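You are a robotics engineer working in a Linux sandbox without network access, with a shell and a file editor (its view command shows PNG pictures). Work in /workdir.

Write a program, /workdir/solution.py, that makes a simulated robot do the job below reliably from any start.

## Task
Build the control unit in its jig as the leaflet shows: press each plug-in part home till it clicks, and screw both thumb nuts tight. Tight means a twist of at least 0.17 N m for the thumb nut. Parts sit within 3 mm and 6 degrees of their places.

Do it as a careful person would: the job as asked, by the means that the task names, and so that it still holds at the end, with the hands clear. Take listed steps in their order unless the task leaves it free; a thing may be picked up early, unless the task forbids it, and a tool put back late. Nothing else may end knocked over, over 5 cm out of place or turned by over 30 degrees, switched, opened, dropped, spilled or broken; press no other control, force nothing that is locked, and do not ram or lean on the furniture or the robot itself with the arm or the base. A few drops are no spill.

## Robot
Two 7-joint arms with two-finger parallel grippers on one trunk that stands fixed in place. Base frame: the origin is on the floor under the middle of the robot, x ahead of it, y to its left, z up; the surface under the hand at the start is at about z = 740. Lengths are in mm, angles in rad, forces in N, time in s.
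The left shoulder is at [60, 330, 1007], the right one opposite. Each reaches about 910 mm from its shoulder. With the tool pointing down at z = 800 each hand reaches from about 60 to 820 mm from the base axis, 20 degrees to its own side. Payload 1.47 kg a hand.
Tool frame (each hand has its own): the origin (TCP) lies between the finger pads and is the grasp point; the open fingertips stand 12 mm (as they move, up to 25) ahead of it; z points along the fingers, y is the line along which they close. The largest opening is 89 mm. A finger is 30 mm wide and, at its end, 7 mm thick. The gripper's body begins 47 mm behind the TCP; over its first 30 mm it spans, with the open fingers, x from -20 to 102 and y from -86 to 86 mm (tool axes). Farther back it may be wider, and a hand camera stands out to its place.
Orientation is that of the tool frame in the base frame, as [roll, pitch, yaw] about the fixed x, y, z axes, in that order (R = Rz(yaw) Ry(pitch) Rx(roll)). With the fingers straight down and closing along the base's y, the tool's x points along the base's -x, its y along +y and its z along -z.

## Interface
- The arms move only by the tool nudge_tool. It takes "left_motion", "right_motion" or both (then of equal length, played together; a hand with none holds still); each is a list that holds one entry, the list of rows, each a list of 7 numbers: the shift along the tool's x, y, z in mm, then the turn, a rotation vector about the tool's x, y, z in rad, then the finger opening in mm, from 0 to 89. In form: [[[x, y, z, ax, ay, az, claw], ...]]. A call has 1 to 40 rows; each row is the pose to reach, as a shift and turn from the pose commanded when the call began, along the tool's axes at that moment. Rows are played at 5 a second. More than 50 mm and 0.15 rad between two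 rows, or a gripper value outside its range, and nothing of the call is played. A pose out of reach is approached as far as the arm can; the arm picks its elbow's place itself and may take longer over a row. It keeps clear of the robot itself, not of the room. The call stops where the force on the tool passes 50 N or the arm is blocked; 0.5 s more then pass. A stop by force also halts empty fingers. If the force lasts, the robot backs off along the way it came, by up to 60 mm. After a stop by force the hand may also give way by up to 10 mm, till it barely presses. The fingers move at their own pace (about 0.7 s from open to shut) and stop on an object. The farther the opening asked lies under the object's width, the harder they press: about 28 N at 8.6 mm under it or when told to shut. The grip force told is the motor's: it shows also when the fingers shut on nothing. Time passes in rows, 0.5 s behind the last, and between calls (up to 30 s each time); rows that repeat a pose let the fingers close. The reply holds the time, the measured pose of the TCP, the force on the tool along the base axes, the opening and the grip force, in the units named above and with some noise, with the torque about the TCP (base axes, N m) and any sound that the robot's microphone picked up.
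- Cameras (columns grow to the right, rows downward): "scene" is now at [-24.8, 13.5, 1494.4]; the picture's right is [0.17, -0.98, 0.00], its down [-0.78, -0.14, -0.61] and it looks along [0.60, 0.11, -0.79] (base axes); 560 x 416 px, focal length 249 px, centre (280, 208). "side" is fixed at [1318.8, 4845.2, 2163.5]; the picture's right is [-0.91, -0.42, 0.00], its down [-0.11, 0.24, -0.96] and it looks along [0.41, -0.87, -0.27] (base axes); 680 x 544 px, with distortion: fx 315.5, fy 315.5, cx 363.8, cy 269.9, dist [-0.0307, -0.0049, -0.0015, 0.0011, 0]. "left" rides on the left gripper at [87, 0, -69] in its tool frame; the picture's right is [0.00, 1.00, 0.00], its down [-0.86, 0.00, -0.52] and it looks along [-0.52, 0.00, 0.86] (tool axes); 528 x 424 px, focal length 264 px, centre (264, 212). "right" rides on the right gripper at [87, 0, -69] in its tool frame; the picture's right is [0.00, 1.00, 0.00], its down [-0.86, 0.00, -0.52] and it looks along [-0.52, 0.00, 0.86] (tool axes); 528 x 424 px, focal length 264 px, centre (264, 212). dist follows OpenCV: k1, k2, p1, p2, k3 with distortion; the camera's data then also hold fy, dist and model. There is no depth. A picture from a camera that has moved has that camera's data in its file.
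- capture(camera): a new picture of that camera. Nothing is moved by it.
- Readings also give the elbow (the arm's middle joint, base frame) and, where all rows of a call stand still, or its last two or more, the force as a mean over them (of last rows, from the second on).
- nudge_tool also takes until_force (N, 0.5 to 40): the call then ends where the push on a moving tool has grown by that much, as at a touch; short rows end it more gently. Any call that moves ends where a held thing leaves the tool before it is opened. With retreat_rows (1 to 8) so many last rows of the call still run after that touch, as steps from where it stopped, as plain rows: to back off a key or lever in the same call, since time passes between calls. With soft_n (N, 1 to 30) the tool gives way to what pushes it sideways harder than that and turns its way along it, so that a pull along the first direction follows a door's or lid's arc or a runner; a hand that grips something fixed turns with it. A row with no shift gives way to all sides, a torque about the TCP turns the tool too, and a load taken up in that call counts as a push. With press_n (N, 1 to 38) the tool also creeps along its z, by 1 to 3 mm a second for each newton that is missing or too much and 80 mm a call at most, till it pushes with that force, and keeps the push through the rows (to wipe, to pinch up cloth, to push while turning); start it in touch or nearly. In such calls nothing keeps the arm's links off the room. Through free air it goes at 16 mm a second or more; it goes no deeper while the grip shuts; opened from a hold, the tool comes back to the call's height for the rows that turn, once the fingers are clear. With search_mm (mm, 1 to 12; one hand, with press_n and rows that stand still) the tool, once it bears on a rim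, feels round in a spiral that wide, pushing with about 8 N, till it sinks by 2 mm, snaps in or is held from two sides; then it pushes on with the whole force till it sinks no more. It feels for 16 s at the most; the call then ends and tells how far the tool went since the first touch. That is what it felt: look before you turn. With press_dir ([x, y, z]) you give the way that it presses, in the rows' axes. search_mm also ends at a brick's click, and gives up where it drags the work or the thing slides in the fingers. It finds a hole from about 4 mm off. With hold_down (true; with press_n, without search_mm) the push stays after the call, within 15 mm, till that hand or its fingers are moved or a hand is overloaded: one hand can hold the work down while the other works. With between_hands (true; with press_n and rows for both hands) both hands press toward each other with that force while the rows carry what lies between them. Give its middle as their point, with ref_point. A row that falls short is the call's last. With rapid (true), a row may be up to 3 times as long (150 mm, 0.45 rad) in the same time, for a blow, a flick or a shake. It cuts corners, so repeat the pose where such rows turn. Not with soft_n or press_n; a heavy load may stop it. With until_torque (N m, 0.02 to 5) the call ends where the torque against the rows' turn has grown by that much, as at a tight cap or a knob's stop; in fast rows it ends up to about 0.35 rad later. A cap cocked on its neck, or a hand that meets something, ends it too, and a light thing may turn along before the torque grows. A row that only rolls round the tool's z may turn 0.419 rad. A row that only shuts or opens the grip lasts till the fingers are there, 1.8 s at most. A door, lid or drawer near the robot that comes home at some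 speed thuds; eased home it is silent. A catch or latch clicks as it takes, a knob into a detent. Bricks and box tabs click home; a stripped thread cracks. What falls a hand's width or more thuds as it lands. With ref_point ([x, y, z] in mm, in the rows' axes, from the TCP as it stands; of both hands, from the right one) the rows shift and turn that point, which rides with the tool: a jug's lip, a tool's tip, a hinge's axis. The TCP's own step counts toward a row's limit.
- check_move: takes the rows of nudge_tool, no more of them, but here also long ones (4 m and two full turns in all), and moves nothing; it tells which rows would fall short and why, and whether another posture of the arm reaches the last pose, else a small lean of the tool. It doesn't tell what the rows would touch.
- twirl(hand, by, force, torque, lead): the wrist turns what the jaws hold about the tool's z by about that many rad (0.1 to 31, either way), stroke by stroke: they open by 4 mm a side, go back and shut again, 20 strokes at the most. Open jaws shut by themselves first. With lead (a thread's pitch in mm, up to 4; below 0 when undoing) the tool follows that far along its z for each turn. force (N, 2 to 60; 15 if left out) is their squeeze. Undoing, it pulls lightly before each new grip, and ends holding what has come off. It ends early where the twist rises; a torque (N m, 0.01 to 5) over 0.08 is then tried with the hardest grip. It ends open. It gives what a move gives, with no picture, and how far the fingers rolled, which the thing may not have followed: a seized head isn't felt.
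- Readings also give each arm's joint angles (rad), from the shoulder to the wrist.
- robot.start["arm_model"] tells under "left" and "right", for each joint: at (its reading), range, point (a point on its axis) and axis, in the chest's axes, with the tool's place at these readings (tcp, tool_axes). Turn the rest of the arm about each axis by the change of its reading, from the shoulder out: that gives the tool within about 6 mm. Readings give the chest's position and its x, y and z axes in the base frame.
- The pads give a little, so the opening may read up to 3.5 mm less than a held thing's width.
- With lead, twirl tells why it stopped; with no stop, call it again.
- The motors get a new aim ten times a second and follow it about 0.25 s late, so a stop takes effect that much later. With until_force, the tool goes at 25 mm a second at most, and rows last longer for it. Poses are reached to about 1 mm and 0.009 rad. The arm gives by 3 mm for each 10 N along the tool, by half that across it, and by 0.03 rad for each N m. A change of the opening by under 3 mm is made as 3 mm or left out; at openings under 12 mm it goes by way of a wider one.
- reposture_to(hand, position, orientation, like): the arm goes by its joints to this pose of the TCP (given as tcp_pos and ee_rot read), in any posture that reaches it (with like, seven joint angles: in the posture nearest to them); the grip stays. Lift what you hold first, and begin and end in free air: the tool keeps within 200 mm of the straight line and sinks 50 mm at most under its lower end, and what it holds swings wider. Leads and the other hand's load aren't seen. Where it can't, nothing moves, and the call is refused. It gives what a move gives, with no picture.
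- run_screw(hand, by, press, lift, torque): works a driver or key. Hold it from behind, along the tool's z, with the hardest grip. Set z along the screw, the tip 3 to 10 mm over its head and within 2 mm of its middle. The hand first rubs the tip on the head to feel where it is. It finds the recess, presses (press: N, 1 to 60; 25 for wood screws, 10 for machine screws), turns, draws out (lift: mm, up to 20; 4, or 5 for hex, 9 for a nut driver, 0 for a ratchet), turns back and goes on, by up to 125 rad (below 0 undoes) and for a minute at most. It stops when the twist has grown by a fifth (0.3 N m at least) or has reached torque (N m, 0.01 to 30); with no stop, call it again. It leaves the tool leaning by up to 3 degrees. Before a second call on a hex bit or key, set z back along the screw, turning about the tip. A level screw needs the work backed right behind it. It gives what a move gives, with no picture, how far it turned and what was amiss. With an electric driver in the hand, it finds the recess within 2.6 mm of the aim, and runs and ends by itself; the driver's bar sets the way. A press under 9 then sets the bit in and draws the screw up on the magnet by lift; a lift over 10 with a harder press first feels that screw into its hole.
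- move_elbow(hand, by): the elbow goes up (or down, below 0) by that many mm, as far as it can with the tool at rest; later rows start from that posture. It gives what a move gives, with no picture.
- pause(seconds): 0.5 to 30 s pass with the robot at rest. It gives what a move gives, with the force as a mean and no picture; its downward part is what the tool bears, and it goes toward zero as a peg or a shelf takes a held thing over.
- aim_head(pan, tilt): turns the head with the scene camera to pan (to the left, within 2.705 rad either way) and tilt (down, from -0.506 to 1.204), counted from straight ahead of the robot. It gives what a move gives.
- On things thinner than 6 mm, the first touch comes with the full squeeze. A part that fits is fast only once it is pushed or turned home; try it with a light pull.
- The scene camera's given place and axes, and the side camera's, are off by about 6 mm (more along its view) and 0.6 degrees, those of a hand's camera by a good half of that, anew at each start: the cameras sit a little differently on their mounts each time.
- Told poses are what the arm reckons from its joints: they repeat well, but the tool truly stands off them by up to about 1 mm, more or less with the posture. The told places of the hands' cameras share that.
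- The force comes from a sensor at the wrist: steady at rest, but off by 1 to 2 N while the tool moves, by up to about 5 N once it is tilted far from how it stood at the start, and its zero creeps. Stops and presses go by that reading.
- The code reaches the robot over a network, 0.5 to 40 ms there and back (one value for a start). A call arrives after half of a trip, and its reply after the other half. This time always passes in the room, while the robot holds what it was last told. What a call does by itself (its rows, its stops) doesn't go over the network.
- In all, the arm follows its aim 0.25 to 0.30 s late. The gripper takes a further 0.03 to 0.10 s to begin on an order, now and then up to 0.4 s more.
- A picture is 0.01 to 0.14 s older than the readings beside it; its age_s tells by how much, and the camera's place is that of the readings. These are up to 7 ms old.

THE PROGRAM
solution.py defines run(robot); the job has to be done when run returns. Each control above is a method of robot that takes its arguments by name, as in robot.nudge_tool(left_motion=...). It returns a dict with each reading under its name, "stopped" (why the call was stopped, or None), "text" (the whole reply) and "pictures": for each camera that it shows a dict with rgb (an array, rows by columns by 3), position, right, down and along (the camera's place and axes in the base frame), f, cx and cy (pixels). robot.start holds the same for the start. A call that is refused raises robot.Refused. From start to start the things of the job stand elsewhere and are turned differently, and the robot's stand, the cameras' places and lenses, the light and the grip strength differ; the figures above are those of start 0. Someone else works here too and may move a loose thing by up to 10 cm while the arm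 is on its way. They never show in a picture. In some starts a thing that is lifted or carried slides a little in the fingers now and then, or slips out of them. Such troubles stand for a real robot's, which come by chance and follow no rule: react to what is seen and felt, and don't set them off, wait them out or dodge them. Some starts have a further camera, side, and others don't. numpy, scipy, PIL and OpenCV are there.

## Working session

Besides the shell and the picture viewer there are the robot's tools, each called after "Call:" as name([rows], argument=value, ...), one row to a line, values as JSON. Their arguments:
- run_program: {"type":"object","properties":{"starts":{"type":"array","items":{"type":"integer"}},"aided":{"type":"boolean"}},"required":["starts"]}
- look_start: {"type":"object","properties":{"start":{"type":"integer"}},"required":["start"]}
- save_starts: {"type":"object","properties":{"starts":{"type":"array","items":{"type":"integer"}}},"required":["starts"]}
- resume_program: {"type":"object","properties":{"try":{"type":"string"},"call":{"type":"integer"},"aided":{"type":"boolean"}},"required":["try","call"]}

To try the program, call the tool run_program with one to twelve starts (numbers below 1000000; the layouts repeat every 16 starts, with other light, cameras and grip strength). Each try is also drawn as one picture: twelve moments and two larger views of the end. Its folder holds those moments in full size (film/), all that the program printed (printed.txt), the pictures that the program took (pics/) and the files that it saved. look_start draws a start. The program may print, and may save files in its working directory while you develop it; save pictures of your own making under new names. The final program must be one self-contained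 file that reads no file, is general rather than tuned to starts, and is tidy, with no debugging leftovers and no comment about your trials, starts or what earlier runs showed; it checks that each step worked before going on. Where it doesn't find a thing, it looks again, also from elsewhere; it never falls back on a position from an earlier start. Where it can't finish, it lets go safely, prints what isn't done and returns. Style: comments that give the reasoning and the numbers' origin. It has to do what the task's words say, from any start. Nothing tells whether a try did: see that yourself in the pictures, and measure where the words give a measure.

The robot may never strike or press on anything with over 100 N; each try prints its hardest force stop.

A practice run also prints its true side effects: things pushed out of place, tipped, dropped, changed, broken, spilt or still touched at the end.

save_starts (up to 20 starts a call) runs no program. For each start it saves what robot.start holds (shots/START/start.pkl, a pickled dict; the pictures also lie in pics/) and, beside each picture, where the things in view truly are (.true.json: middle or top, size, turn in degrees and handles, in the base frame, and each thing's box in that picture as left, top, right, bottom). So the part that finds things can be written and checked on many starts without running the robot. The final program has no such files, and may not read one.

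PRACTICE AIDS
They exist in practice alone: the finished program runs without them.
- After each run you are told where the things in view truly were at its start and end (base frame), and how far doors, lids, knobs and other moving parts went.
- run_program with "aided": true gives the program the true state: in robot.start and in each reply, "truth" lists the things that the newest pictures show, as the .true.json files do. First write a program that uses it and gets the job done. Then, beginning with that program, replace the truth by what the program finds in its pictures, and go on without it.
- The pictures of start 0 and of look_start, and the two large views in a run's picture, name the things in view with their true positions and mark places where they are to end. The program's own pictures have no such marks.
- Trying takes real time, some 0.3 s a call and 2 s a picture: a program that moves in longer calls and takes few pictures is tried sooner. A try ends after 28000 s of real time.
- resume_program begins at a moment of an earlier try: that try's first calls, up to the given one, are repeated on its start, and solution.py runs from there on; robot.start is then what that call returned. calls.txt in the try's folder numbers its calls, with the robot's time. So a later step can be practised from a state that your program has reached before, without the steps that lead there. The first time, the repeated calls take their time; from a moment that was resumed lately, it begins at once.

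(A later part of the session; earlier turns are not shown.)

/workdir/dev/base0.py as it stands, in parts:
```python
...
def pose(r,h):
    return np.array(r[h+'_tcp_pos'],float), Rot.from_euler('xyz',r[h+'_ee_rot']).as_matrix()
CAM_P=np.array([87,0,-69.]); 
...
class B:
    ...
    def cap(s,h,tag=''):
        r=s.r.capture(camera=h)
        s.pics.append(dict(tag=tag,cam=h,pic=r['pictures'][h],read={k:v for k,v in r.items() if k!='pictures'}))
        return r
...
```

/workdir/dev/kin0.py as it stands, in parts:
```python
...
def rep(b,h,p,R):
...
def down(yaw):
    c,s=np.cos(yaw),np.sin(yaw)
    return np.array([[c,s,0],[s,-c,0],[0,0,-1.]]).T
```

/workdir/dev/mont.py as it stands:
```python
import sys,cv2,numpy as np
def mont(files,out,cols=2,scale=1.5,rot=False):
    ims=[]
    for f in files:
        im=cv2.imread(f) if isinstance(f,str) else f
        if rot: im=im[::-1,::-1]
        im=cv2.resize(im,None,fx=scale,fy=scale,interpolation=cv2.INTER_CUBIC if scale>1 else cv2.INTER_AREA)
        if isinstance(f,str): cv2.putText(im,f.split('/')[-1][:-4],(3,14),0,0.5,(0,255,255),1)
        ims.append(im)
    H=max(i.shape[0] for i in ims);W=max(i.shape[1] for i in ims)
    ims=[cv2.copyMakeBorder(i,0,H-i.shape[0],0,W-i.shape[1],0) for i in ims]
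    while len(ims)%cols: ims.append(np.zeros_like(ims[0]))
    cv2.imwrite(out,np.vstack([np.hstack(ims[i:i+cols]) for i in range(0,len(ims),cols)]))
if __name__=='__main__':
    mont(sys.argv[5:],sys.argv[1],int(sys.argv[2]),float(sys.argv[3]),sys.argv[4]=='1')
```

Call:
run_program(starts=[0])

```text
start 0: the program ran to its end; ended at 107 s after 76 calls; force stops 2, the hardest at 100 N; side effects: none; picture: runs/003_start0/film.png
truly, at the start (base frame, mm): copper block middle [724.0, 120.0, 744.0], turned -114.0 degrees; power board middle [527.0, 569.0, 752.0], turned -99.0 degrees; unit cover middle [746.0, 616.0, 769.0], turned -73.0 degrees; white spacer middle [453.0, -157.0, 746.0], turned 174.0 degrees; white spacer middle [738.0, 170.0, 761.0], turned 84.0 degrees; black relay middle [412.0, 326.0, 754.0], turned 117.0 degrees; orange relay middle [703.0, -208.0, 754.0], turned 108.0 degrees; black relay middle [676.0, -38.0, 759.0], turned 0.0 degrees; black relay middle [569.0, -142.0, 758.0], turned -84.0 degrees; yellow fuse middle [442.0, 111.0, 748.0], turned -170.0 degrees; red fuse middle [515.0, 15.0, 748.0], turned -168.0 degrees; green fuse middle [668.0, 286.0, 746.0], turned 0.0 degrees; blue fuse middle [386.0, -20.0, 742.0], turned -173.0 degrees; bus link middle [468.0, -191.0, 746.0], turned 100.0 degrees; bus link middle [711.0, 235.0, 746.0], turned -138.0 degrees; logic module middle [402.0, 28.0, 744.0], turned 112.0 degrees
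truly, at the end (base frame, mm): copper block middle [724.0, 120.0, 744.0], turned -114.0 degrees; power board middle [527.0, 569.0, 752.0], turned -99.0 degrees; unit cover middle [746.0, 616.0, 769.0], turned -73.0 degrees; white spacer middle [453.0, -157.0, 746.0], turned 174.0 degrees; white spacer middle [738.0, 170.0, 761.0], turned 84.0 degrees; black relay middle [419.0, 309.0, 754.0], turned 117.0 degrees; orange relay middle [703.0, -208.0, 754.0], turned 108.0 degrees; black relay middle [569.0, -142.0, 758.0], turned -84.0 degrees; yellow fuse middle [442.0, 111.0, 748.0], turned -170.0 degrees; red fuse middle [515.0, 15.0, 748.0], turned -168.0 degrees; green fuse middle [668.0, 286.0, 746.0], turned 0.0 degrees; blue fuse middle [386.0, -20.0, 742.0], turned -173.0 degrees; bus link middle [468.0, -191.0, 746.0], turned 100.0 degrees; bus link middle [711.0, 235.0, 746.0], turned -138.0 degrees; logic module middle [402.0, 28.0, 744.0], turned 112.0 degrees; blue capacitor middle [590.0, 129.0, 755.0], turned -12.0 degrees
 left 86.4 [34.64, 0.0, 20.0, 0.0, 0.0, 0.0, 20.0] [400.3, 469.7, 790.0] [3.138, 1.042, -1.572] [0.4, 0.4, 0.7] 20.0 stopped in row 2 (left hand): the force on the tool changed by as much as was asked; the commanded pose now lies on the row's line, as far along as the tool got ['stops so far: 2, the hardest at 100 N', "stopped in row 2 (left hand): the force on the tool changed by as much as was asked; the commanded pose now lies on the row's line, as far along as the tool got"]
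 n left 87.4 [0, 0, 0, 0, 0, 0, 20] [400.4, 469.7, 790.0] [3.138, 1.042, -1.572] [0.3, 0.3, 0.7] 20.0 None ['stops so far: 2, the hardest at 100 N']
 n left 88.3 [-77.94, -0.0, -45.0, 0.0, 0.0, 0.0, 20.0] [399.5, 469.7, 879.9] [3.137, 1.04, -1.576] [0.5, 0.5, 0.6] 20.0 None ['stops so far: 2, the hardest at 100 N']
real 50.47204303741455
rep left 90.4 [ 450.  300. 1000.] err [ 0.5 -0.6  0.2] [ 0.002 -0.003 -0.001] None [0.12, -0.284, -0.037, 2.238, -0.014, 1.185, 0.089] [ 0.07 -0.28  0.    2.24  0.    1.19  0.08]
rep right 95.2 [480.  -14.1 934.1] err [-0.1 -0.2  0.4] [-0.001  0.005 -0.003] None [0.541, 0.079, -0.113, 2.213, 1.093, 0.822, 1.229] [ 0.43  0.08 -0.    2.22  1.09  0.81  1.22]
 n right 96.8 [0, 0, 0, 0, 0, 0, 19] [480.2, -14.2, 934.3] [3.141, 0.784, -1.571] [-0.2, -0.2, 0.4] 18.7 None ['stops so far: 2, the hardest at 100 N']
rep left 98.6 [480.   70.7 990.7] err [ 0.  -0.7  0.5] [ 0.002  0.002 -0.   ] None [0.323, -0.07, -0.04, 2.22, 0.946, 0.986, -0.265] [ 0.28 -0.07 -0.    2.22  0.95  0.99 -0.27]
 n left 99.8 [0, 0, 0, 0, 0, 0, 14] [479.9, 70.9, 990.7] [2.356, 0.004, 0.0] [-0.2, -0.2, -0.2] 14.1 None ['stops so far: 2, the hardest at 100 N']
 n left 100.6 [0, 0, 45, 0, 0, 0, 14] [480.4, 39.3, 959.5] [2.356, 0.004, 0.0] [-0.5, -0.2, 0.0] 14.1 None ['stops so far: 2, the hardest at 100 N']
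 n left 105.2 [0, 0, 30, 0, 0, 0, 14] [480.4, 27.4, 947.7] [2.356, 0.004, 0.0] [-0.4, 0.4, 0.2] 14.1 stopped in row 20 (left hand): the force on the tool changed by as much as was asked (hand on the other arm); the commanded pose now lies on the row's line, as far along as the tool got ['stops so far: 2, the hardest at 100 N', "stopped in row 20 (left hand): the force on the tool changed by as much as was asked (hand on the other arm); the commanded pose now lies on the row's line, as far along as the tool got"]
 n left 106.6 [0, 0, -45, 0, 0, 0, 89] [479.5, 59.4, 979.2] [2.353, 0.002, 0.0] [-0.3, -0.4, -0.5] 88.9 None ['stops so far: 2, the hardest at 100 N']
real 64.53782248497009
```

```bash
cd /workdir; cut -c1-330 $(ls -d runs/* | tail -1)/printed.txt | head -62
```

```text
/workdir/runs/003_start0 True
rep left 3.1 [450. 450. 950.] err [0.6 0.4 0.2] [-0.001  0.002 -0.002] None [-0.283, -0.182, -0.016, 2.286, -0.003, 1.038, -0.297] [-0.3  -0.19  0.    2.29  0.    1.04 -0.3 ]
rep left 4.2 [400. 470. 830.] err [ 0.4  0.  -0.3] [-0.002  0.002  0.   ] None [-0.316, -0.094, -0.075, 2.59, -0.01, 0.649, -0.382] [-0.39 -0.1   0.    2.59  0.    0.65 -0.39]
 n left 5.0 [0, 0, 0, 0, 0, 0, 89] [400.1, 469.9, 829.6] [3.141, 0.001, 0.0] [0.1, 0.1, 0.2] 88.9 None []
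 n left 5.8 [0.3, 0.0, 0.0, 0.0, 0.0, 0.0, 89.0] [400.2, 469.9, 829.7] [3.141, 0.001, 0.0] [0.0, 0.2, 0.1] 88.9 None []
 n left 6.5 [0.3, 0.0, 0.0, 0.0, 0.0, 0.0, 89.0] [400.2, 469.9, 829.6] [3.141, 0.001, 0.0] [-0.1, 0.1, 0.1] 88.9 None []
 n left 7.3 [0.3, 0.0, 0.0, 0.0, 0.0, 0.0, 89.0] [401.2, 470.1, 829.7] [3.141, 0.001, 0.0] [0.0, 0.1, 0.2] 88.9 None []
 n left 8.1 [-0.3, 0.0, 0.0, 0.0, 0.0, 0.0, 89.0] [401.1, 470.1, 829.6] [3.141, 0.001, 0.0] [-0.2, 0.1, 0.1] 88.9 None []
 n left 8.8 [-0.3, 0.0, 0.0, 0.0, 0.0, 0.0, 89.0] [400.1, 469.9, 829.6] [3.141, 0.001, 0.0] [0.0, 0.0, 0.0] 88.9 None []
 n left 9.6 [-0.3, 0.0, 0.0, 0.0, 0.0, 0.0, 89.0] [400.2, 469.9, 829.6] [3.141, 0.001, 0.0] [0.0, 0.0, 0.2] 88.9 None []
 n left 10.3 [0.0, 0.5, 0.0, 0.0, 0.0, 0.0, 89.0] [400.2, 469.9, 829.6] [3.141, 0.001, 0.0] [-0.1, 0.1, 0.0] 88.9 None []
 n left 11.1 [0.0, -0.5, 0.0, 0.0, 0.0, 0.0, 89.0] [400.2, 469.9, 829.6] [3.141, 0.001, 0.0] [0.1, 0.2, 0.3] 88.9 None []
 n left 11.9 [0, 0, 5, 0, 0, 0, 89] [399.5, 469.9, 824.7] [3.141, 0.001, 0.0] [0.3, 0.2, 0.3] 88.9 None []
 n left 12.6 [0, 0, 5, 0, 0, 0, 89] [399.8, 470.0, 819.6] [3.14, 0.003, 0.0] [0.2, 0.2, 0.0] 88.9 None []
 n left 13.4 [0, 0, 5, 0, 0, 0, 89] [400.0, 470.0, 815.3] [3.141, 0.001, 0.0] [0.1, 0.1, 0.2] 88.9 None []
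 n left 14.3 [0, 0, -15, 0, 0, 0, 89] [399.5, 470.0, 830.1] [3.141, 0.001, 0.0] [0.1, 0.2, -0.3] 88.9 None []
 n left 15.1 [0, 0, 0, 0, 0, 0, 89] [399.7, 470.0, 830.1] [3.141, 0.001, 0.0] [0.1, 0.2, 0.1] 88.9 None []
rep left 16.0 [400. 470. 785.] err [-0.3 -0.2 -0.5] [-0.002  0.003  0.   ] None [-0.311, 0.037, -0.079, 2.616, 0.005, 0.492, -0.394] [-0.39  0.03  0.    2.62 -0.    0.49 -0.39]
 n left 17.0 [0, 0, 0, 0, 0, 0, 89] [400.0, 470.1, 784.9] [3.141, 0.001, 0.0] [0.0, 0.1, 0.1] 88.9 None []
 n left 24.4 [0, 0, 40, 0, 0, 0, 89] [400.1, 470.6, 752.2] [3.141, 0.001, 0.0] [0.2, -0.1, 0.2] 88.9 stopped in row 35 (left hand): the force on the tool changed by as much as was asked; the commanded pose now lies on the row's line, as far along as the tool got ["stopped in row 35 (left hand): the force on the tool changed by a
 n left 25.4 [0, 0, 0, 0, 0, 0, 89] [400.1, 470.6, 752.3] [3.141, 0.001, 0.0] [0.4, 0.0, 0.1] 88.9 None []
 n left 26.2 [0, 0, -40, 0, 0, 0, 89] [399.9, 470.1, 791.4] [3.141, 0.001, 0.0] [0.4, 0.0, -0.2] 88.9 None []
rep left 27.0 [400. 470. 785.] err [-0.1  0.4 -0.1] [-0.002  0.003  0.   ] None [-0.309, 0.037, -0.082, 2.616, 0.005, 0.492, -0.396] [-0.39  0.03  0.    2.62 -0.    0.49 -0.39]
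 n left 28.4 [0, 0, 0, 0, 0, 0, 40] [400.0, 470.5, 785.0] [3.141, 0.001, 0.0] [-0.1, 0.2, 0.1] 40.5 None []
 n left 33.5 [0, 0, 40, 0, 0, 0, 40] [399.8, 470.3, 764.0] [3.141, 0.003, 0.0] [0.1, 0.0, 0.1] 40.5 stopped in row 23 (left hand): the force on the tool changed by as much as was asked; the commanded pose now lies on the row's line, as far along as the tool got ["stopped in row 23 (left hand): the force on the tool changed by as
 n left 34.5 [0, 0, 0, 0, 0, 0, 40] [399.9, 470.4, 764.0] [3.141, 0.001, 0.0] [0.1, -0.1, 0.0] 40.5 None []
 n left 35.3 [0, 0, -40, 0, 0, 0, 40] [400.1, 470.1, 804.0] [3.141, 0.001, 0.0] [0.1, 0.5, -0.2] 40.5 None []
rep left 36.1 [400. 470. 785.] err [-0.3  0.2 -0.2] [-0.002  0.003  0.   ] None [-0.305, 0.037, -0.086, 2.616, 0.007, 0.492, -0.396] [-0.39  0.03  0.    2.62 -0.    0.49 -0.39]
 n left 37.3 [0, 0, 0, 0, 0, 0, 20] [399.7, 470.2, 784.9] [3.14, 0.003, 0.0] [0.1, 0.3, 0.3] 20.5 None []
 n left 42.2 [0, 0, 40, 0, 0, 0, 20] [399.8, 469.6, 765.1] [3.14, 0.003, 0.0] [-0.2, 0.1, 0.7] 20.5 stopped in row 22 (left hand): the force on the tool changed by as much as was asked; the commanded pose now lies on the row's line, as far along as the tool got ["stopped in row 22 (left hand): the force on the tool changed by as
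 n left 43.1 [0, 0, 0, 0, 0, 0, 20] [400.0, 469.7, 765.1] [3.14, 0.003, 0.0] [0.0, 0.2, 0.1] 20.5 None []
 n left 43.9 [0, 0, -40, 0, 0, 0, 20] [400.3, 470.0, 805.0] [3.141, 0.001, 0.0] [0.2, -0.1, -0.1] 20.5 None []
rep left 44.8 [400. 470. 785.] err [0.7 0.3 0.1] [-0.002  0.003  0.   ] None [-0.3, 0.038, -0.089, 2.613, 0.007, 0.494, -0.394] [-0.39  0.03  0.    2.62 -0.    0.49 -0.39]
 n left 45.9 [0, 0, 0, 0, 0, 0, 0] [400.2, 470.1, 785.3] [3.14, 0.003, 0.0] [0.2, 0.2, 0.3] 0.0 None []
 n left 51.0 [0, 0, 40, 0, 0, 0, 0] [399.9, 470.2, 764.2] [3.14, 0.003, 0.0] [-0.1, 0.0, 0.3] 0.0 stopped in row 22 (left hand): the force on the tool changed by as much as was asked; the commanded pose now lies on the row's line, as far along as the tool got ["stopped in row 22 (left hand): the force on the tool changed by as m
 n left 51.9 [0, 0, 0, 0, 0, 0, 0] [399.9, 470.2, 764.2] [3.14, 0.003, 0.0] [0.1, 0.1, 0.2] 0.0 None []
 n left 52.7 [0, 0, -40, 0, 0, 0, 0] [399.6, 469.8, 803.9] [3.141, 0.002, 0.0] [0.0, 0.1, 0.1] 0.0 None []
rep left 55.6 [400. 470. 850.] err [ 0.1  0.  -0.2] [-0.     0.001 -0.   ] None [-0.29, -0.061, -0.213, 2.464, 0.281, 0.885, -2.269] [-0.5  -0.06 -0.    2.46  0.3   0.89 -2.28]
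 n left 56.5 [-18.12, 0.0, 67.61, 0.0, 0.0, 0.0, 20.0] [399.7, 469.9, 779.2] [3.14, -0.264, -1.573] [-0.3, 0.2, -0.1] 20.0 None []
 n left 59.8 [-10.35, 0.0, 38.64, 0.0, 0.0, 0.0, 20.0] [400.1, 470.0, 768.1] [3.141, -0.262, -1.573] [-0.4, -0.1, 0.1] 20.0 stopped in row 14 (left hand): the force on the tool changed by as much as was asked; the commanded pose now lies on the row's line, as far along as the tool got ["stopped in row 14 (left hand): the force o
 n left 60.8 [0, 0, 0, 0, 0, 0, 20] [400.1, 470.0, 768.1] [3.141, -0.262, -1.573] [-0.2, 0.1, 0.1] 20.0 None []
 n left 61.9 [23.29, -0.0, -86.93, 0.0, 0.0, 0.0, 20.0] [399.5, 470.5, 858.0] [-3.14, -0.262, -1.571] [-0.4, 0.0, -0.5] 20.0 None []
rep left 63.5 [400. 470. 850.] err [-0.3 -0.2  0. ] [-0.002  0.002  0.005] None [-0.283, -0.182, -0.009, 2.635, -0.419, 0.658, -1.527] [-0.3  -0.18  0.    2.64 -0.42  0.65 -1.53]
 n left 64.4 [18.12, 0.0, 67.61, 0.0, 0.0, 0.0, 20.0] [400.6, 470.3, 779.8] [3.138, 0.26, -1.571] [0.3, 0.0, 0.3] 20.0 None []
 n left 67.8 [10.35, 0.0, 38.64, 0.0, 0.0, 0.0, 20.0] [399.6, 470.0, 768.1] [3.14, 0.258, -1.573] [0.0, 0.4, 0.3] 20.0 stopped in row 14 (left hand): the force on the tool changed by as much as was asked; the commanded pose now lies on the row's line, as far along as the tool got ["stopped in row 14 (left hand): the force on the
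 n left 68.8 [0, 0, 0, 0, 0, 0, 20] [399.7, 470.0, 768.1] [3.14, 0.26, -1.573] [-0.1, 0.3, 0.5] 20.0 None []
 n left 69.9 [-23.29, -0.0, -86.93, 0.0, 0.0, 0.0, 20.0] [399.7, 469.6, 858.0] [3.14, 0.26, -1.574] [0.2, 0.4, 0.2] 20.0 None []
rep left 71.2 [400. 470. 850.] err [-0.3 -0.3 -0.1] [-0.004  0.001  0.002] None [-0.19, -0.159, 0.021, 2.642, -0.806, 0.74, -1.107] [-0.18 -0.16  0.01  2.64 -0.82  0.74 -1.1 ]
 n left 72.1 [35.0, 0.0, 60.62, 0.0, 0.0, 0.0, 20.0] [400.4, 469.7, 779.9] [3.141, 0.52, -1.567] [0.3, 0.2, 0.5] 20.0 None []
 n left 75.3 [20.0, 0.0, 34.64, 0.0, 0.0, 0.0, 20.0] [400.5, 469.6, 769.2] [-3.141, 0.519, -1.569] [0.2, 0.3, 0.7] 20.0 stopped in row 13 (left hand): the force on the tool changed by as much as was asked; the commanded pose now lies on the row's line, as far along as the tool got ["stopped in row 13 (left hand): the force on th
 n left 76.3 [0, 0, 0, 0, 0, 0, 20] [400.4, 469.6, 769.2] [-3.141, 0.519, -1.569] [0.1, 0.3, 0.4] 20.0 None []
 n left 77.5 [-45.0, -0.0, -77.94, 0.0, 0.0, 0.0, 20.0] [399.7, 469.8, 859.0] [3.141, 0.523, -1.571] [0.2, 0.4, 0.4] 20.0 None []
rep left 78.6 [400. 470. 850.] err [0.7 0.3 0.1] [ 0.002 -0.004 -0.002] None [-0.161, -0.075, 0.145, 2.621, -1.066, 0.927, -0.77] [-0.03 -0.07  0.02  2.62 -1.07  0.94 -0.77]
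 n left 79.8 [49.5, 0.0, 49.5, 0.0, 0.0, 0.0, 20.0] [400.4, 469.5, 782.8] [3.14, 0.778, -1.574] [0.4, 0.3, 1.0] 20.0 stopped in row 2 (left hand): the force on the tool passed its limit at 50 N (the readings are from after the stop); the commanded pose is now the measured one ['stops so far: 1, the hardest at 50 N', 'stopped in 
 n left 81.2 [28.28, 0.0, 28.28, 0.0, 0.0, 0.0, 20.0] [400.4, 469.9, 782.4] [-3.14, 0.777, -1.574] [0.1, 0.7, 0.3] 20.0 stopped in row 4 (left hand): the force on the tool changed by as much as was asked; the commanded pose now lies on the row's line, as far along as the tool got ['stops so far: 1, the hardest at 50 N', "stopped
 n left 82.1 [0, 0, 0, 0, 0, 0, 20] [400.3, 469.9, 782.9] [3.14, 0.78, -1.569] [0.3, 0.3, 0.4] 20.0 None ['stops so far: 1, the hardest at 50 N']
 n left 83.1 [-63.64, -0.0, -63.64, 0.0, 0.0, 0.0, 20.0] [400.4, 470.6, 872.5] [3.14, 0.782, -1.573] [0.3, 0.5, 0.6] 20.0 None ['stops so far: 1, the hardest at 50 N']
rep left 84.2 [400. 470. 850.] err [0.  0.7 0.1] [-0.     0.001 -0.001] None [0.126, 0.073, 0.007, 2.574, -1.196, 1.176, -0.534] [ 0.12  0.07  0.02  2.58 -1.2   1.18 -0.53]
 n left 85.4 [60.62, 0.0, 35.0, 0.0, 0.0, 0.0, 20.0] [400.6, 469.4, 786.7] [3.133, 1.013, -1.581] [-0.2, 0.4, 1.3] 20.0 stopped in row 2 (left hand): the force on the tool passed its limit at 100 N (the readings are from after the stop); the commanded pose is now the measured one ['stops so far: 2, the hardest at 100 N', 'stoppe
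 n left 86.4 [34.64, 0.0, 20.0, 0.0, 0.0, 0.0, 20.0] [400.3, 469.7, 790.0] [3.138, 1.042, -1.572] [0.4, 0.4, 0.7] 20.0 stopped in row 2 (left hand): the force on the tool changed by as much as was asked; the commanded pose now lies on the row's line, as far along as the tool got ['stops so far: 2, the hardest at 100 N', "stopped
 n left 87.4 [0, 0, 0, 0, 0, 0, 20] [400.4, 469.7, 790.0] [3.138, 1.042, -1.572] [0.3, 0.3, 0.7] 20.0 None ['stops so far: 2, the hardest at 100 N']
 n left 88.3 [-77.94, -0.0, -45.0, 0.0, 0.0, 0.0, 20.0] [399.5, 469.7, 879.9] [3.137, 1.04, -1.576] [0.5, 0.5, 0.6] 20.0 None ['stops so far: 2, the hardest at 100 N']
```

```bash
cd /workdir
P=runs/003_start0/pics; ls $P/*.png; python3 dev/mont.py v/a.png 3 1.0 1 $(ls $P/*.png | grep -v 000_ | head -6)
```

```text
runs/003_start0/pics/000_left.png
runs/003_start0/pics/000_right.png
runs/003_start0/pics/000_scene.png
runs/003_start0/pics/000_side.png
runs/003_start0/pics/081_left.png
runs/003_start0/pics/082_right.png
runs/003_start0/pics/085_left.png
runs/003_start0/pics/086_right.png
runs/003_start0/pics/088_left.png
runs/003_start0/pics/089_right.png
runs/003_start0/pics/090_scene.png
```

View /workdir/v/a.png

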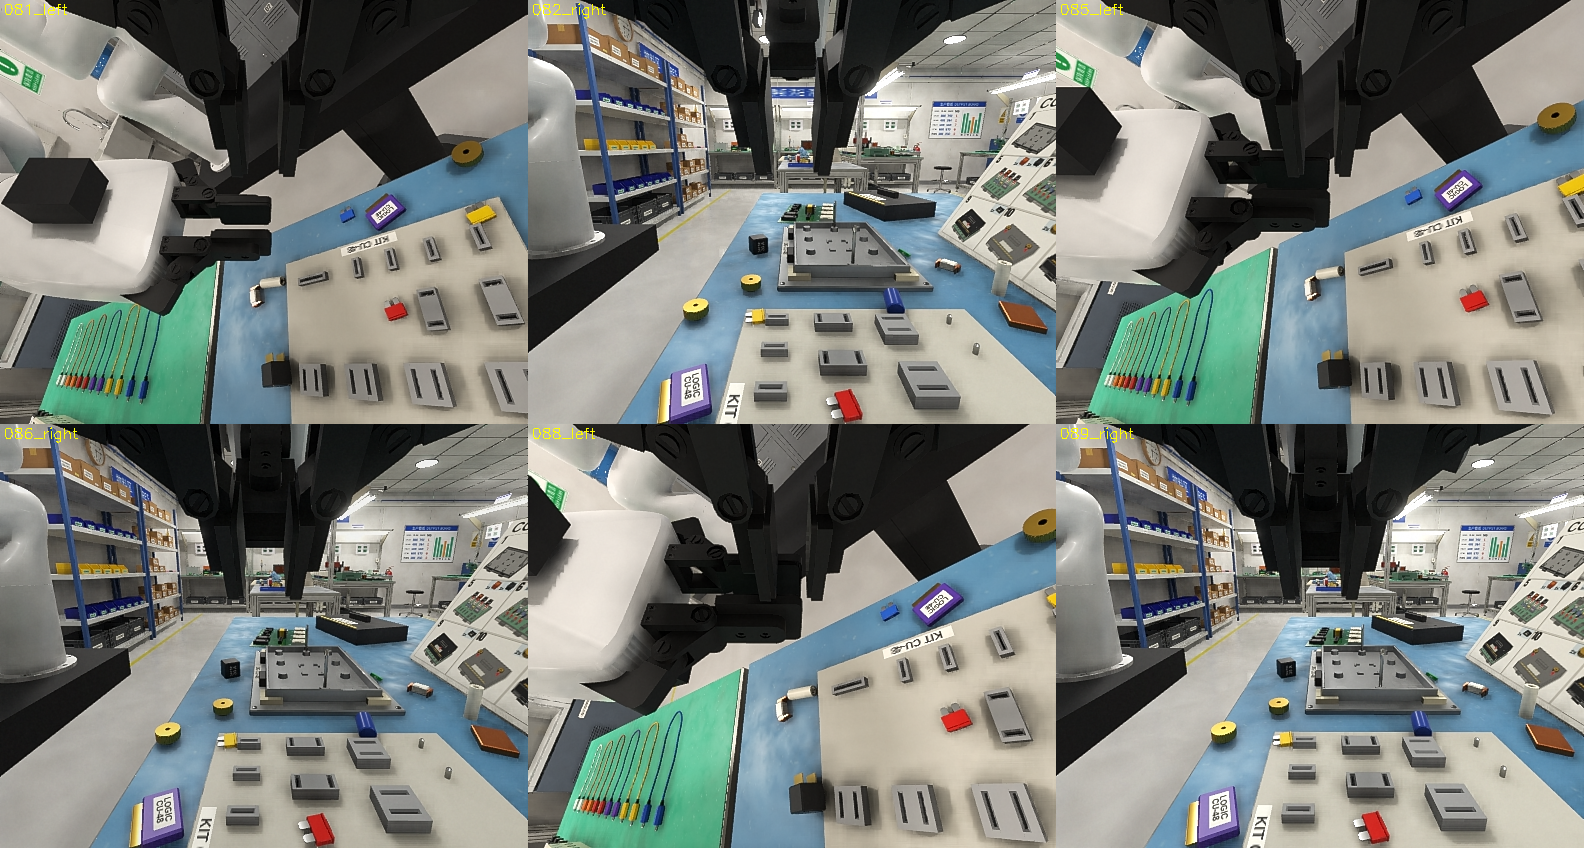

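```bash
cd /workdir; cat > dev/collect.py <<'E'
import os,time
def look_pose(t,dist,yaw,off):
    R=down(yaw)@Rot.from_euler('y',np.radians(22.2)-off).as_matrix()
    eye=np.array(t,float)+dist*np.array([np.cos(yaw)*np.sin(off),np.sin(yaw)*np.sin(off),np.cos(off)])
    return eye-R@CAM_P,R
PARK={'left':[330,480,1000],'right':[330,-430,1000]}
def run(robot):
    b=B(robot); t0=time.time(); things={}
    def N(h,rows,**k):
        b.last=robot.nudge_tool(**{h+'_motion':[[[float(x) for x in r] for r in rows]]},**k); return b.last
    def look(h,t,dist,yaw,off,tag):
        rep(b,h,*look_pose(t,dist,np.radians(yaw),np.radians(off)))
        N(h,[[0,0,0,0,0,0,60]])
        r=b.cap(h,tag)
        tr=r['truth']['things'] if isinstance(r['truth'],dict) else r['truth']
        for x in tr: things[(x['name'],tuple(np.round(np.array(x['centre'])/6)))]=x
    for h in PARK: rep(b,h,PARK[h],down(0))
    b.cap('scene','scene')
    for x,y,yaw in ((450,-270,90),(450,-60,90),(660,-60,90),(680,-270,90),(560,-200,0),(680,-220,-90),(680,-20,-90),(450,-20,-90),(450,-220,-90)):
        look('right',[x,y,740],280,yaw,12,'survey')
    rep(b,'right',PARK['right'],down(0))
    for x,y,yaw in ((470,560,90),(700,560,90),(660,300,90),(660,100,90),(450,100,90),(450,300,90),(540,240,0),(450,220,-90),(650,260,-90),(700,540,-90),(480,520,-90)):
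        look('left',[x,y,740],280,yaw,12,'survey')
    look('left',[830,170,820],330,150,50,'leaf')
    rep(b,'left',[500,250,950],down(1.5))
    T=list(things.values())
    for h in ('left','right'):
        mine=[t for t in T if (t['centre'][1]>30)==(h=='left')]
        mine.sort(key=lambda t:(t['centre'][0]>570,t['centre'][1]*(1 if t['centre'][0]>570 else -1)))
        for yaw in (100,-100):
            for t in mine:
                big=max(t['size'])>100
                look(h,[*t['centre'][:2],745],240 if big else 205,yaw,22,'close '+t['name'])
            mine.reverse()
            p,R=pose(b.last,h); rep(b,h,[min(p[0],620),p[1],950],R)
        rep(b,h,PARK[h],down(0))
    pickle.dump(dict(pics=b.pics,things=T,start=robot.start),open('data.pkl','wb'))
    print('\n'*60,len(T),'real',time.time()-t0)
E
cat dev/base0.py dev/kin0.py dev/collect.py > solution.py
```

```text
(no output)
```

Call:
run_program(starts=[16,17,18], aided=true)

```text
start 16: the program ran to its end; ended at 169 s after 176 calls; force stops 0; side effects: none; picture: runs/004_start16/film.png
truly, at the start (base frame, mm): copper block middle [724.0, 120.0, 744.0], turned -114.0 degrees; power board middle [527.0, 569.0, 752.0], turned -99.0 degrees; unit cover middle [747.0, 615.0, 769.0], turned -73.0 degrees; white spacer middle [453.0, -157.0, 746.0], turned 174.0 degrees; white spacer middle [738.0, 170.0, 761.0], turned 84.0 degrees; black relay middle [412.0, 326.0, 754.0], turned 117.0 degrees; orange relay middle [703.0, -208.0, 754.0], turned 108.0 degrees; black relay middle [676.0, -38.0, 759.0], turned 0.0 degrees; black relay middle [569.0, -142.0, 758.0], turned -84.0 degrees; yellow fuse middle [442.0, 111.0, 748.0], turned -170.0 degrees; red fuse middle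 [515.0, 15.0, 748.0], turned -168.0 degrees; green fuse middle [668.0, 286.0, 746.0], turned 0.0 degrees; blue fuse middle [386.0, -21.0, 742.0], turned -173.0 degrees; bus link middle [468.0, -192.0, 746.0], turned 100.0 degrees; bus link middle [711.0, 235.0, 746.0], turned -138.0 degrees; logic module middle [402.0, 28.0, 744.0], turned 112.0 degrees
truly, at the end (base frame, mm): copper block middle [724.0, 120.0, 744.0], turned -114.0 degrees; power board middle [527.0, 569.0, 752.0], turned -99.0 degrees; unit cover middle [747.0, 615.0, 769.0], turned -73.0 degrees; white spacer middle [453.0, -157.0, 746.0], turned 174.0 degrees; white spacer middle [738.0, 170.0, 761.0], turned 84.0 degrees; black relay middle [412.0, 326.0, 754.0], turned 117.0 degrees; orange relay middle [703.0, -208.0, 754.0], turned 108.0 degrees; black relay middle [676.0, -38.0, 759.0], turned 0.0 degrees; black relay middle [569.0, -142.0, 758.0], turned -84.0 degrees; yellow fuse middle [442.0, 111.0, 748.0], turned -170.0 degrees; blue fuse middle [386.0, -21.0, 742.0], turned -173.0 degrees; bus link middle [468.0, -192.0, 746.0], turned 100.0 degrees; bus link middle [711.0, 235.0, 746.0], turned -138.0 degrees; logic module middle [402.0, 28.0, 744.0], turned 112.0 degrees; blue capacitor middle [590.0, 128.0, 755.0], turned -12.0 degrees; thumb nut middle [377.0, 124.0, 747.0], turned 126.0 degrees
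, 0.014, 2.34, 0.007, 0.787, -1.452] [ 0.3   0.01  0.    2.34  0.    0.79 -1.45]
rep right 139.5 [ 704.7 -217.8  865.8] err [0.2 0.  0. ] [ 0.001  0.002 -0.   ] None [0.173, 0.738, -0.003, 1.271, 0.009, 1.134, -1.578] [ 0.17  0.74  0.    1.28  0.    1.13 -1.58]
rep right 141.2 [677.7 -47.8 865.8] err [-0.  -0.5 -0.5] [-0.002  0.001 -0.001] None [0.431, 0.853, -0.007, 1.077, 0.007, 1.213, -1.319] [ 0.43  0.85  0.    1.08  0.    1.21 -1.32]
rep right 143.0 [620.  -47.4 950. ] err [-0.1  0.  -0.2] [-0.    -0.003 -0.   ] None [0.461, 0.564, 0.009, 1.316, -0.002, 1.26, -1.278] [ 0.47  0.57  0.    1.31  0.01  1.26 -1.28]
rep right 147.6 [677.7 -28.2 865.8] err [ 0.3  0.2 -0.3] [0.003 0.001 0.001] None [0.471, 0.908, -0.031, 0.983, 0.026, 1.257, 2.187] [ 0.45  0.9   0.    0.99 -0.    1.25  2.2 ]
rep right 150.1 [ 704.7 -198.2  865.8] err [0.1 2.2 0. ] [0.003 0.001 0.001] None [0.211, 0.757, -0.01, 1.239, 0.007, 1.148, 1.944] [ 0.2   0.75  0.    1.25 -0.    1.14  1.95]
rep right 153.5 [ 469.7 -182.2  865.8] err [-0.4  0.5  0. ] [0.003 0.    0.001] None [0.332, 0.031, 0.017, 2.32, -0.002, 0.792, 2.093] [ 0.34  0.03  0.    2.32 -0.    0.79  2.1 ]
rep right 155.0 [ 454.7 -147.2  865.8] err [-0.4  0.8 -0.3] [0.001 0.001 0.001] None [0.375, 0.031, 0.061, 2.32, -0.005, 0.794, 2.182] [ 0.43  0.03  0.    2.32 -0.    0.79  2.18]
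rep right 157.0 [ 570.7 -132.2  865.8] err [ 0.5 -0.6 -0.3] [0.001 0.003 0.   ] None [0.34, 0.37, 0.031, 1.859, -0.016, 0.918, 2.126] [ 0.37  0.37  0.    1.86 -0.01  0.91  2.12]
rep right 158.9 [387.7 -11.2 865.8] err [-0.3  0.2  0.4] [ 0.    -0.002  0.   ] None [0.726, 0.096, 0.047, 2.238, -0.012, 0.81, 2.529] [ 0.77  0.1   0.01  2.24 -0.    0.81  2.52]
rep right 161.1 [516.7  24.8 865.8] err [ 0.1 -0.1 -0.2] [-0.     0.002  0.   ] None [0.653, 0.464, 0.009, 1.716, -0.007, 0.965, 2.41] [ 0.66  0.46  0.    1.72 -0.    0.96  2.41]
rep right 163.0 [403.7  37.8 865.8] err [-0.2  0.2  0.3] [-0.     0.001  0.   ] None [0.768, 0.236, 0.054, 2.053, -0.019, 0.857, 2.58] [ 0.82  0.23  0.    2.05 -0.    0.86  2.57]
rep right 164.7 [403.5  38.1 950. ] err [-0.4  0.5  1. ] [ 0.002 -0.001  0.   ] None [0.764, 0.127, 0.059, 1.934, -0.01, 1.082, 2.574] [ 0.82  0.13  0.    1.93 -0.    1.08  2.57]
rep right 168.7 [ 330. -430. 1000.] err [-0.3 -0.4 -0.3] [ 0.005 -0.002 -0.004] None [-0.344, -0.661, -0.012, 2.524, -0.003, 1.279, -0.349] [-0.36 -0.66  0.    2.52  0.    1.28 -0.36]




























































 17 real 114.49951958656311

start 17: the program ran to its end; ended at 176 s after 194 calls; force stops 0; side effects: none; picture: runs/004_start17/film.png
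truly, at the start (base frame, mm): copper block middle [737.0, -53.0, 747.0], turned 150.0 degrees; power board middle [571.0, 632.0, 752.0], turned -175.0 degrees; unit cover middle [811.0, 587.0, 769.0], turned 57.0 degrees; white spacer middle [484.0, 256.0, 761.0], turned -18.0 degrees; white spacer middle [740.0, 195.0, 761.0], turned 68.0 degrees; black relay middle [436.0, 206.0, 754.0], turned -57.0 degrees; orange relay middle [484.0, 70.0, 760.0], turned 159.0 degrees; black relay middle [643.0, -195.0, 754.0], turned -68.0 degrees; black relay middle [656.0, -112.0, 760.0], turned -120.0 degrees; yellow fuse middle [819.0, -31.0, 742.0], turned 63.0 degrees; red fuse middle [475.0, 152.0, 742.0], turned -110.0 degrees; green fuse middle [469.0, 113.0, 742.0], turned -5.0 degrees; blue fuse middle [448.0, -88.0, 742.0], turned 50.0 degrees; bus link middle [475.0, 325.0, 746.0], turned -73.0 degrees; bus link middle [770.0, 327.0, 746.0], turned -24.0 degrees; logic module middle [467.0, 0.0, 749.0], turned -41.0 degrees
truly, at the end (base frame, mm): copper block middle [737.0, -53.0, 747.0], turned 150.0 degrees; power board middle [571.0, 632.0, 752.0], turned -175.0 degrees; unit cover middle [811.0, 587.0, 769.0], turned 57.0 degrees; white spacer middle [484.0, 256.0, 761.0], turned -18.0 degrees; black relay middle [436.0, 206.0, 754.0], turned -57.0 degrees; orange relay middle [484.0, 70.0, 760.0], turned 159.0 degrees; black relay middle [643.0, -195.0, 754.0], turned -68.0 degrees; black relay middle [656.0, -112.0, 760.0], turned -120.0 degrees; bus link middle [475.0, 325.0, 746.0], turned -73.0 degrees; logic module middle [467.0, 0.0, 749.0], turned -41.0 degrees; blue capacitor middle [522.0, -169.0, 755.0], turned -48.0 degrees; blue capacitor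 middle [535.0, -33.0, 755.0], turned -33.0 degrees; unit case middle [605.0, 250.0, 781.0], turned -90.0 degrees
257, 0.003, 0.801, -1.21] [ 0.53  0.08  0.    2.25  0.    0.8  -1.21]
rep right 143.0 [ 523.7 -178.8  865.8] err [-0.1 -0.3  0.2] [-0.002 -0.001 -0.002] None [0.302, 0.185, 0.012, 2.122, 0.0, 0.834, -1.429] [ 0.31  0.19  0.    2.12  0.    0.83 -1.43]
rep right 145.1 [ 644.7 -204.8  865.8] err [ 0.3 -0.3 -0.4] [-0.001  0.001 -0.001] None [0.216, 0.529, -0.007, 1.618, 0.009, 0.997, -1.539] [ 0.21  0.53  0.    1.62  0.    0.99 -1.54]
rep right 147.8 [ 657.7 -121.8  865.8] err [ 0.3 -1.   0.4] [-0.001 -0.002 -0.001] None [0.316, 0.649, 0.023, 1.422, -0.014, 1.07, -1.403] [ 0.33  0.65  0.    1.42  0.    1.07 -1.41]
refused it found no way there; nothing moved
refused it found no way there; nothing moved
rep right 152.1 [ 620.  -121.7  950. ] err [-0.3  0.5  0.2] [ 0.    -0.002 -0.   ] None [0.325, 0.443, 0.04, 1.499, -0.017, 1.194, -1.377] [ 0.35  0.45  0.    1.5   0.    1.2  -1.39]
refused it found no way there; nothing moved
refused it found no way there; nothing moved
rep right 158.6 [ 657.7 -102.2  865.8] err [ 0.4 -0.1 -0.2] [ 0.003  0.003 -0.002] None [0.358, 0.681, 0.009, 1.37, -0.007, 1.094, 2.114] [ 0.36  0.68  0.    1.37 -0.    1.09  2.11]
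rep right 160.4 [ 644.7 -185.2  865.8] err [-0.3 -0.1  0.1] [0.004 0.001 0.   ] None [0.257, 0.541, -0.017, 1.593, 0.012, 1.007, 1.981] [ 0.24  0.54  0.    1.59 -0.01  1.01  1.99]
rep right 162.6 [ 523.7 -159.2  865.8] err [-0.7 -0.4 -0.4] [0.002 0.    0.   ] None [0.349, 0.204, 0.005, 2.096, -0.002, 0.841, 2.1] [ 0.35  0.21  0.    2.09 -0.01  0.84  2.1 ]
rep right 164.4 [449.7 -78.2 865.8] err [-0.4  0.5 -0.5] [ 0.002  0.    -0.002] None [0.483, 0.119, 0.094, 2.213, -0.016, 0.813, 2.334] [ 0.57  0.12  0.    2.21 -0.    0.82  2.32]
rep right 166.7 [536.7 -23.2 865.8] err [ 0.5 -0.1 -0.1] [0.002 0.001 0.   ] None [0.567, 0.429, 0.003, 1.772, -0.002, 0.944, 2.318] [ 0.57  0.43  0.    1.77 -0.    0.94  2.32]
rep right 169.3 [468.7   9.8 865.8] err [ 1.3 -0.4  0.2] [0.002 0.003 0.   ] None [0.658, 0.321, 0.035, 1.932, -0.012, 0.892, 2.445] [ 0.69  0.32  0.    1.94 -0.    0.89  2.44]
rep right 171.9 [468.5  10.2 950. ] err [-0.4 -0.2  0. ] [ 0.002 -0.    -0.   ] None [0.66, 0.218, 0.038, 1.819, -0.009, 1.105, 2.445] [ 0.69  0.22  0.    1.82 -0.    1.11  2.44]
rep right 175.8 [ 330. -430. 1000.] err [-0.1  0.6  0. ] [0.002 0.004 0.003] None [-0.34, -0.658, -0.01, 2.519, -0.005, 1.285, -0.351] [-0.36 -0.66  0.    2.52  0.    1.28 -0.36]




























































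 20 real 119.1900749206543

start 18: the program ran to its end; ended at 168 s after 176 calls; force stops 0; side effects: none; picture: runs/004_start18/film.png
truly, at the start (base frame, mm): copper block middle [677.0, 54.0, 744.0], turned 7.0 degrees; power board middle [457.0, 603.0, 752.0], turned -120.0 degrees; unit cover middle [759.0, 534.0, 769.0], turned 111.0 degrees; white spacer middle [461.0, -155.0, 767.0], turned 106.0 degrees; white spacer middle [620.0, 175.0, 761.0], turned -100.0 degrees; black relay middle [663.0, 244.0, 754.0], turned 102.0 degrees; orange relay middle [482.0, -205.0, 760.0], turned -114.0 degrees; black relay middle [577.0, -112.0, 760.0], turned 118.0 degrees; black relay middle [793.0, -129.0, 754.0], turned -56.0 degrees; yellow fuse middle [391.0, 51.0, 742.0], turned 102.0 degrees; red fuse middle [326.0, -104.0, 742.0], turned 80.0 degrees; green fuse middle [710.0, -43.0, 742.0], turned -153.0 degrees; blue fuse middle [412.0, -109.0, 757.0], turned -90.0 degrees; bus link middle [368.0, 118.0, 746.0], turned -80.0 degrees; bus link middle [353.0, 170.0, 746.0], turned -106.0 degrees; logic module middle [595.0, 35.0, 749.0], turned -92.0 degrees
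truly, at the end (base frame, mm): copper block middle [677.0, 54.0, 744.0], turned 7.0 degrees; power board middle [457.0, 603.0, 752.0], turned -120.0 degrees; unit cover middle [759.0, 534.0, 769.0], turned 111.0 degrees; white spacer middle [461.0, -155.0, 767.0], turned 106.0 degrees; white spacer middle [620.0, 175.0, 761.0], turned -100.0 degrees; black relay middle [663.0, 244.0, 754.0], turned 102.0 degrees; orange relay middle [482.0, -205.0, 760.0], turned -114.0 degrees; black relay middle [577.0, -112.0, 760.0], turned 118.0 degrees; black relay middle [793.0, -129.0, 754.0], turned -56.0 degrees; yellow fuse middle [391.0, 51.0, 742.0], turned 102.0 degrees; red fuse middle [326.0, -104.0, 742.0], turned 80.0 degrees; bus link middle [368.0, 118.0, 746.0], turned -80.0 degrees; bus link middle [353.0, 170.0, 746.0], turned -106.0 degrees; logic module middle [595.0, 35.0, 749.0], turned -92.0 degrees; blue capacitor middle [657.0, 113.0, 749.0], turned 72.0 degrees; thumb nut middle [709.0, 132.0, 747.0], turned 36.0 degrees
   0.78 -1.21]
rep right 133.5 [ 462.7 -164.8  865.8] err [ 0.2 -0.2 -0.5] [ 0.001  0.005 -0.001] None [0.515, 0.033, -0.129, 2.316, 0.016, 0.796, -1.368] [ 0.39  0.03  0.    2.32  0.    0.79 -1.36]
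rep right 135.4 [ 483.7 -214.8  865.8] err [0.2 0.1 0.1] [ 0.001  0.004 -0.001] None [0.445, 0.045, -0.183, 2.302, 0.019, 0.798, -1.494] [ 0.26  0.04  0.    2.31  0.    0.79 -1.49]
refused it found no way there; nothing moved
rep right 138.5 [ 578.7 -121.8  865.8] err [ 0.4  0.3 -0.1] [-0.002  0.    -0.002] None [0.363, 0.401, 0.019, 1.813, -0.007, 0.927, -1.358] [ 0.38  0.4   0.    1.82  0.    0.93 -1.37]
rep right 141.3 [711.7 -52.8 865.8] err [-0.3  0.2 -0.3] [-0.001 -0.002 -0.002] None [0.391, 1.052, 0.03, 0.724, -0.024, 1.363, -1.333] [ 0.4   1.06  0.    0.72  0.    1.37 -1.35]
rep right 143.6 [620.  -52.7 950. ] err [0.1 0.6 0.6] [-0.001 -0.002  0.001] None [0.422, 0.552, 0.052, 1.333, -0.028, 1.251, -1.269] [ 0.46  0.55  0.    1.33  0.    1.25 -1.29]
rep right 148.2 [711.7 -33.2 865.8] err [-0.6 -0.1 -0.2] [0.002 0.001 0.   ] None [0.494, 1.26, -0.374, 0.363, 0.356, 1.543, 2.108] None
rep right 151.4 [ 578.7 -102.2  865.8] err [-0.1  0.3  0.4] [ 0.002 -0.006  0.001] None [0.422, 0.421, -0.007, 1.784, 0.0, 0.932, 2.159] [ 0.41  0.43  0.    1.78 -0.01  0.94  2.16]
refused it found no way there; nothing moved
rep right 155.3 [ 483.7 -195.2  865.8] err [0.5 0.8 0. ] [0.001 0.001 0.   ] None [0.358, 0.063, -0.047, 2.279, 0.0, 0.803, 2.056] [ 0.3   0.06  0.    2.28 -0.    0.8   2.06]
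rep right 157.9 [ 462.7 -145.2  865.8] err [-0.  -0.2  0.2] [-0.001  0.002 -0.002] None [0.421, 0.054, 0.01, 2.288, -0.005, 0.801, 2.182] [ 0.43  0.05  0.    2.29 -0.    0.8   2.18]
rep right 159.8 [413.7 -99.2 865.8] err [-0.6  0.6  0.1] [ 0.    -0.001  0.   ] None [0.496, -0.009, 0.086, 2.365, -0.002, 0.789, 2.328] [ 0.57 -0.01  0.01  2.37 -0.    0.79  2.33]
rep right 161.9 [327.7 -94.2 865.8] err [-0.5 -0.  -0.2] [ 0.    -0.001 -0.002] None [0.672, -0.222, 0.052, 2.592, 0.014, 0.775, 2.459] [ 0.72 -0.22  0.01  2.59 -0.    0.77  2.47]
rep right 163.8 [327.7 -94.3 950. ] err [-0.3 -0.3  0.2] [ 0.001 -0.002  0.002] None [0.73, -0.365, -0.007, 2.454, -0.005, 1.054, 2.471] [ 0.72 -0.36  0.01  2.45  0.    1.06  2.47]
rep right 167.8 [ 330. -430. 1000.] err [ 0.5 -0.4 -0.5] [ 0.004  0.002 -0.002] None [-0.344, -0.656, -0.01, 2.519, -0.005, 1.281, -0.349] [-0.36 -0.66  0.    2.52  0.    1.28 -0.36]




























































 17 real 112.19153261184692
```

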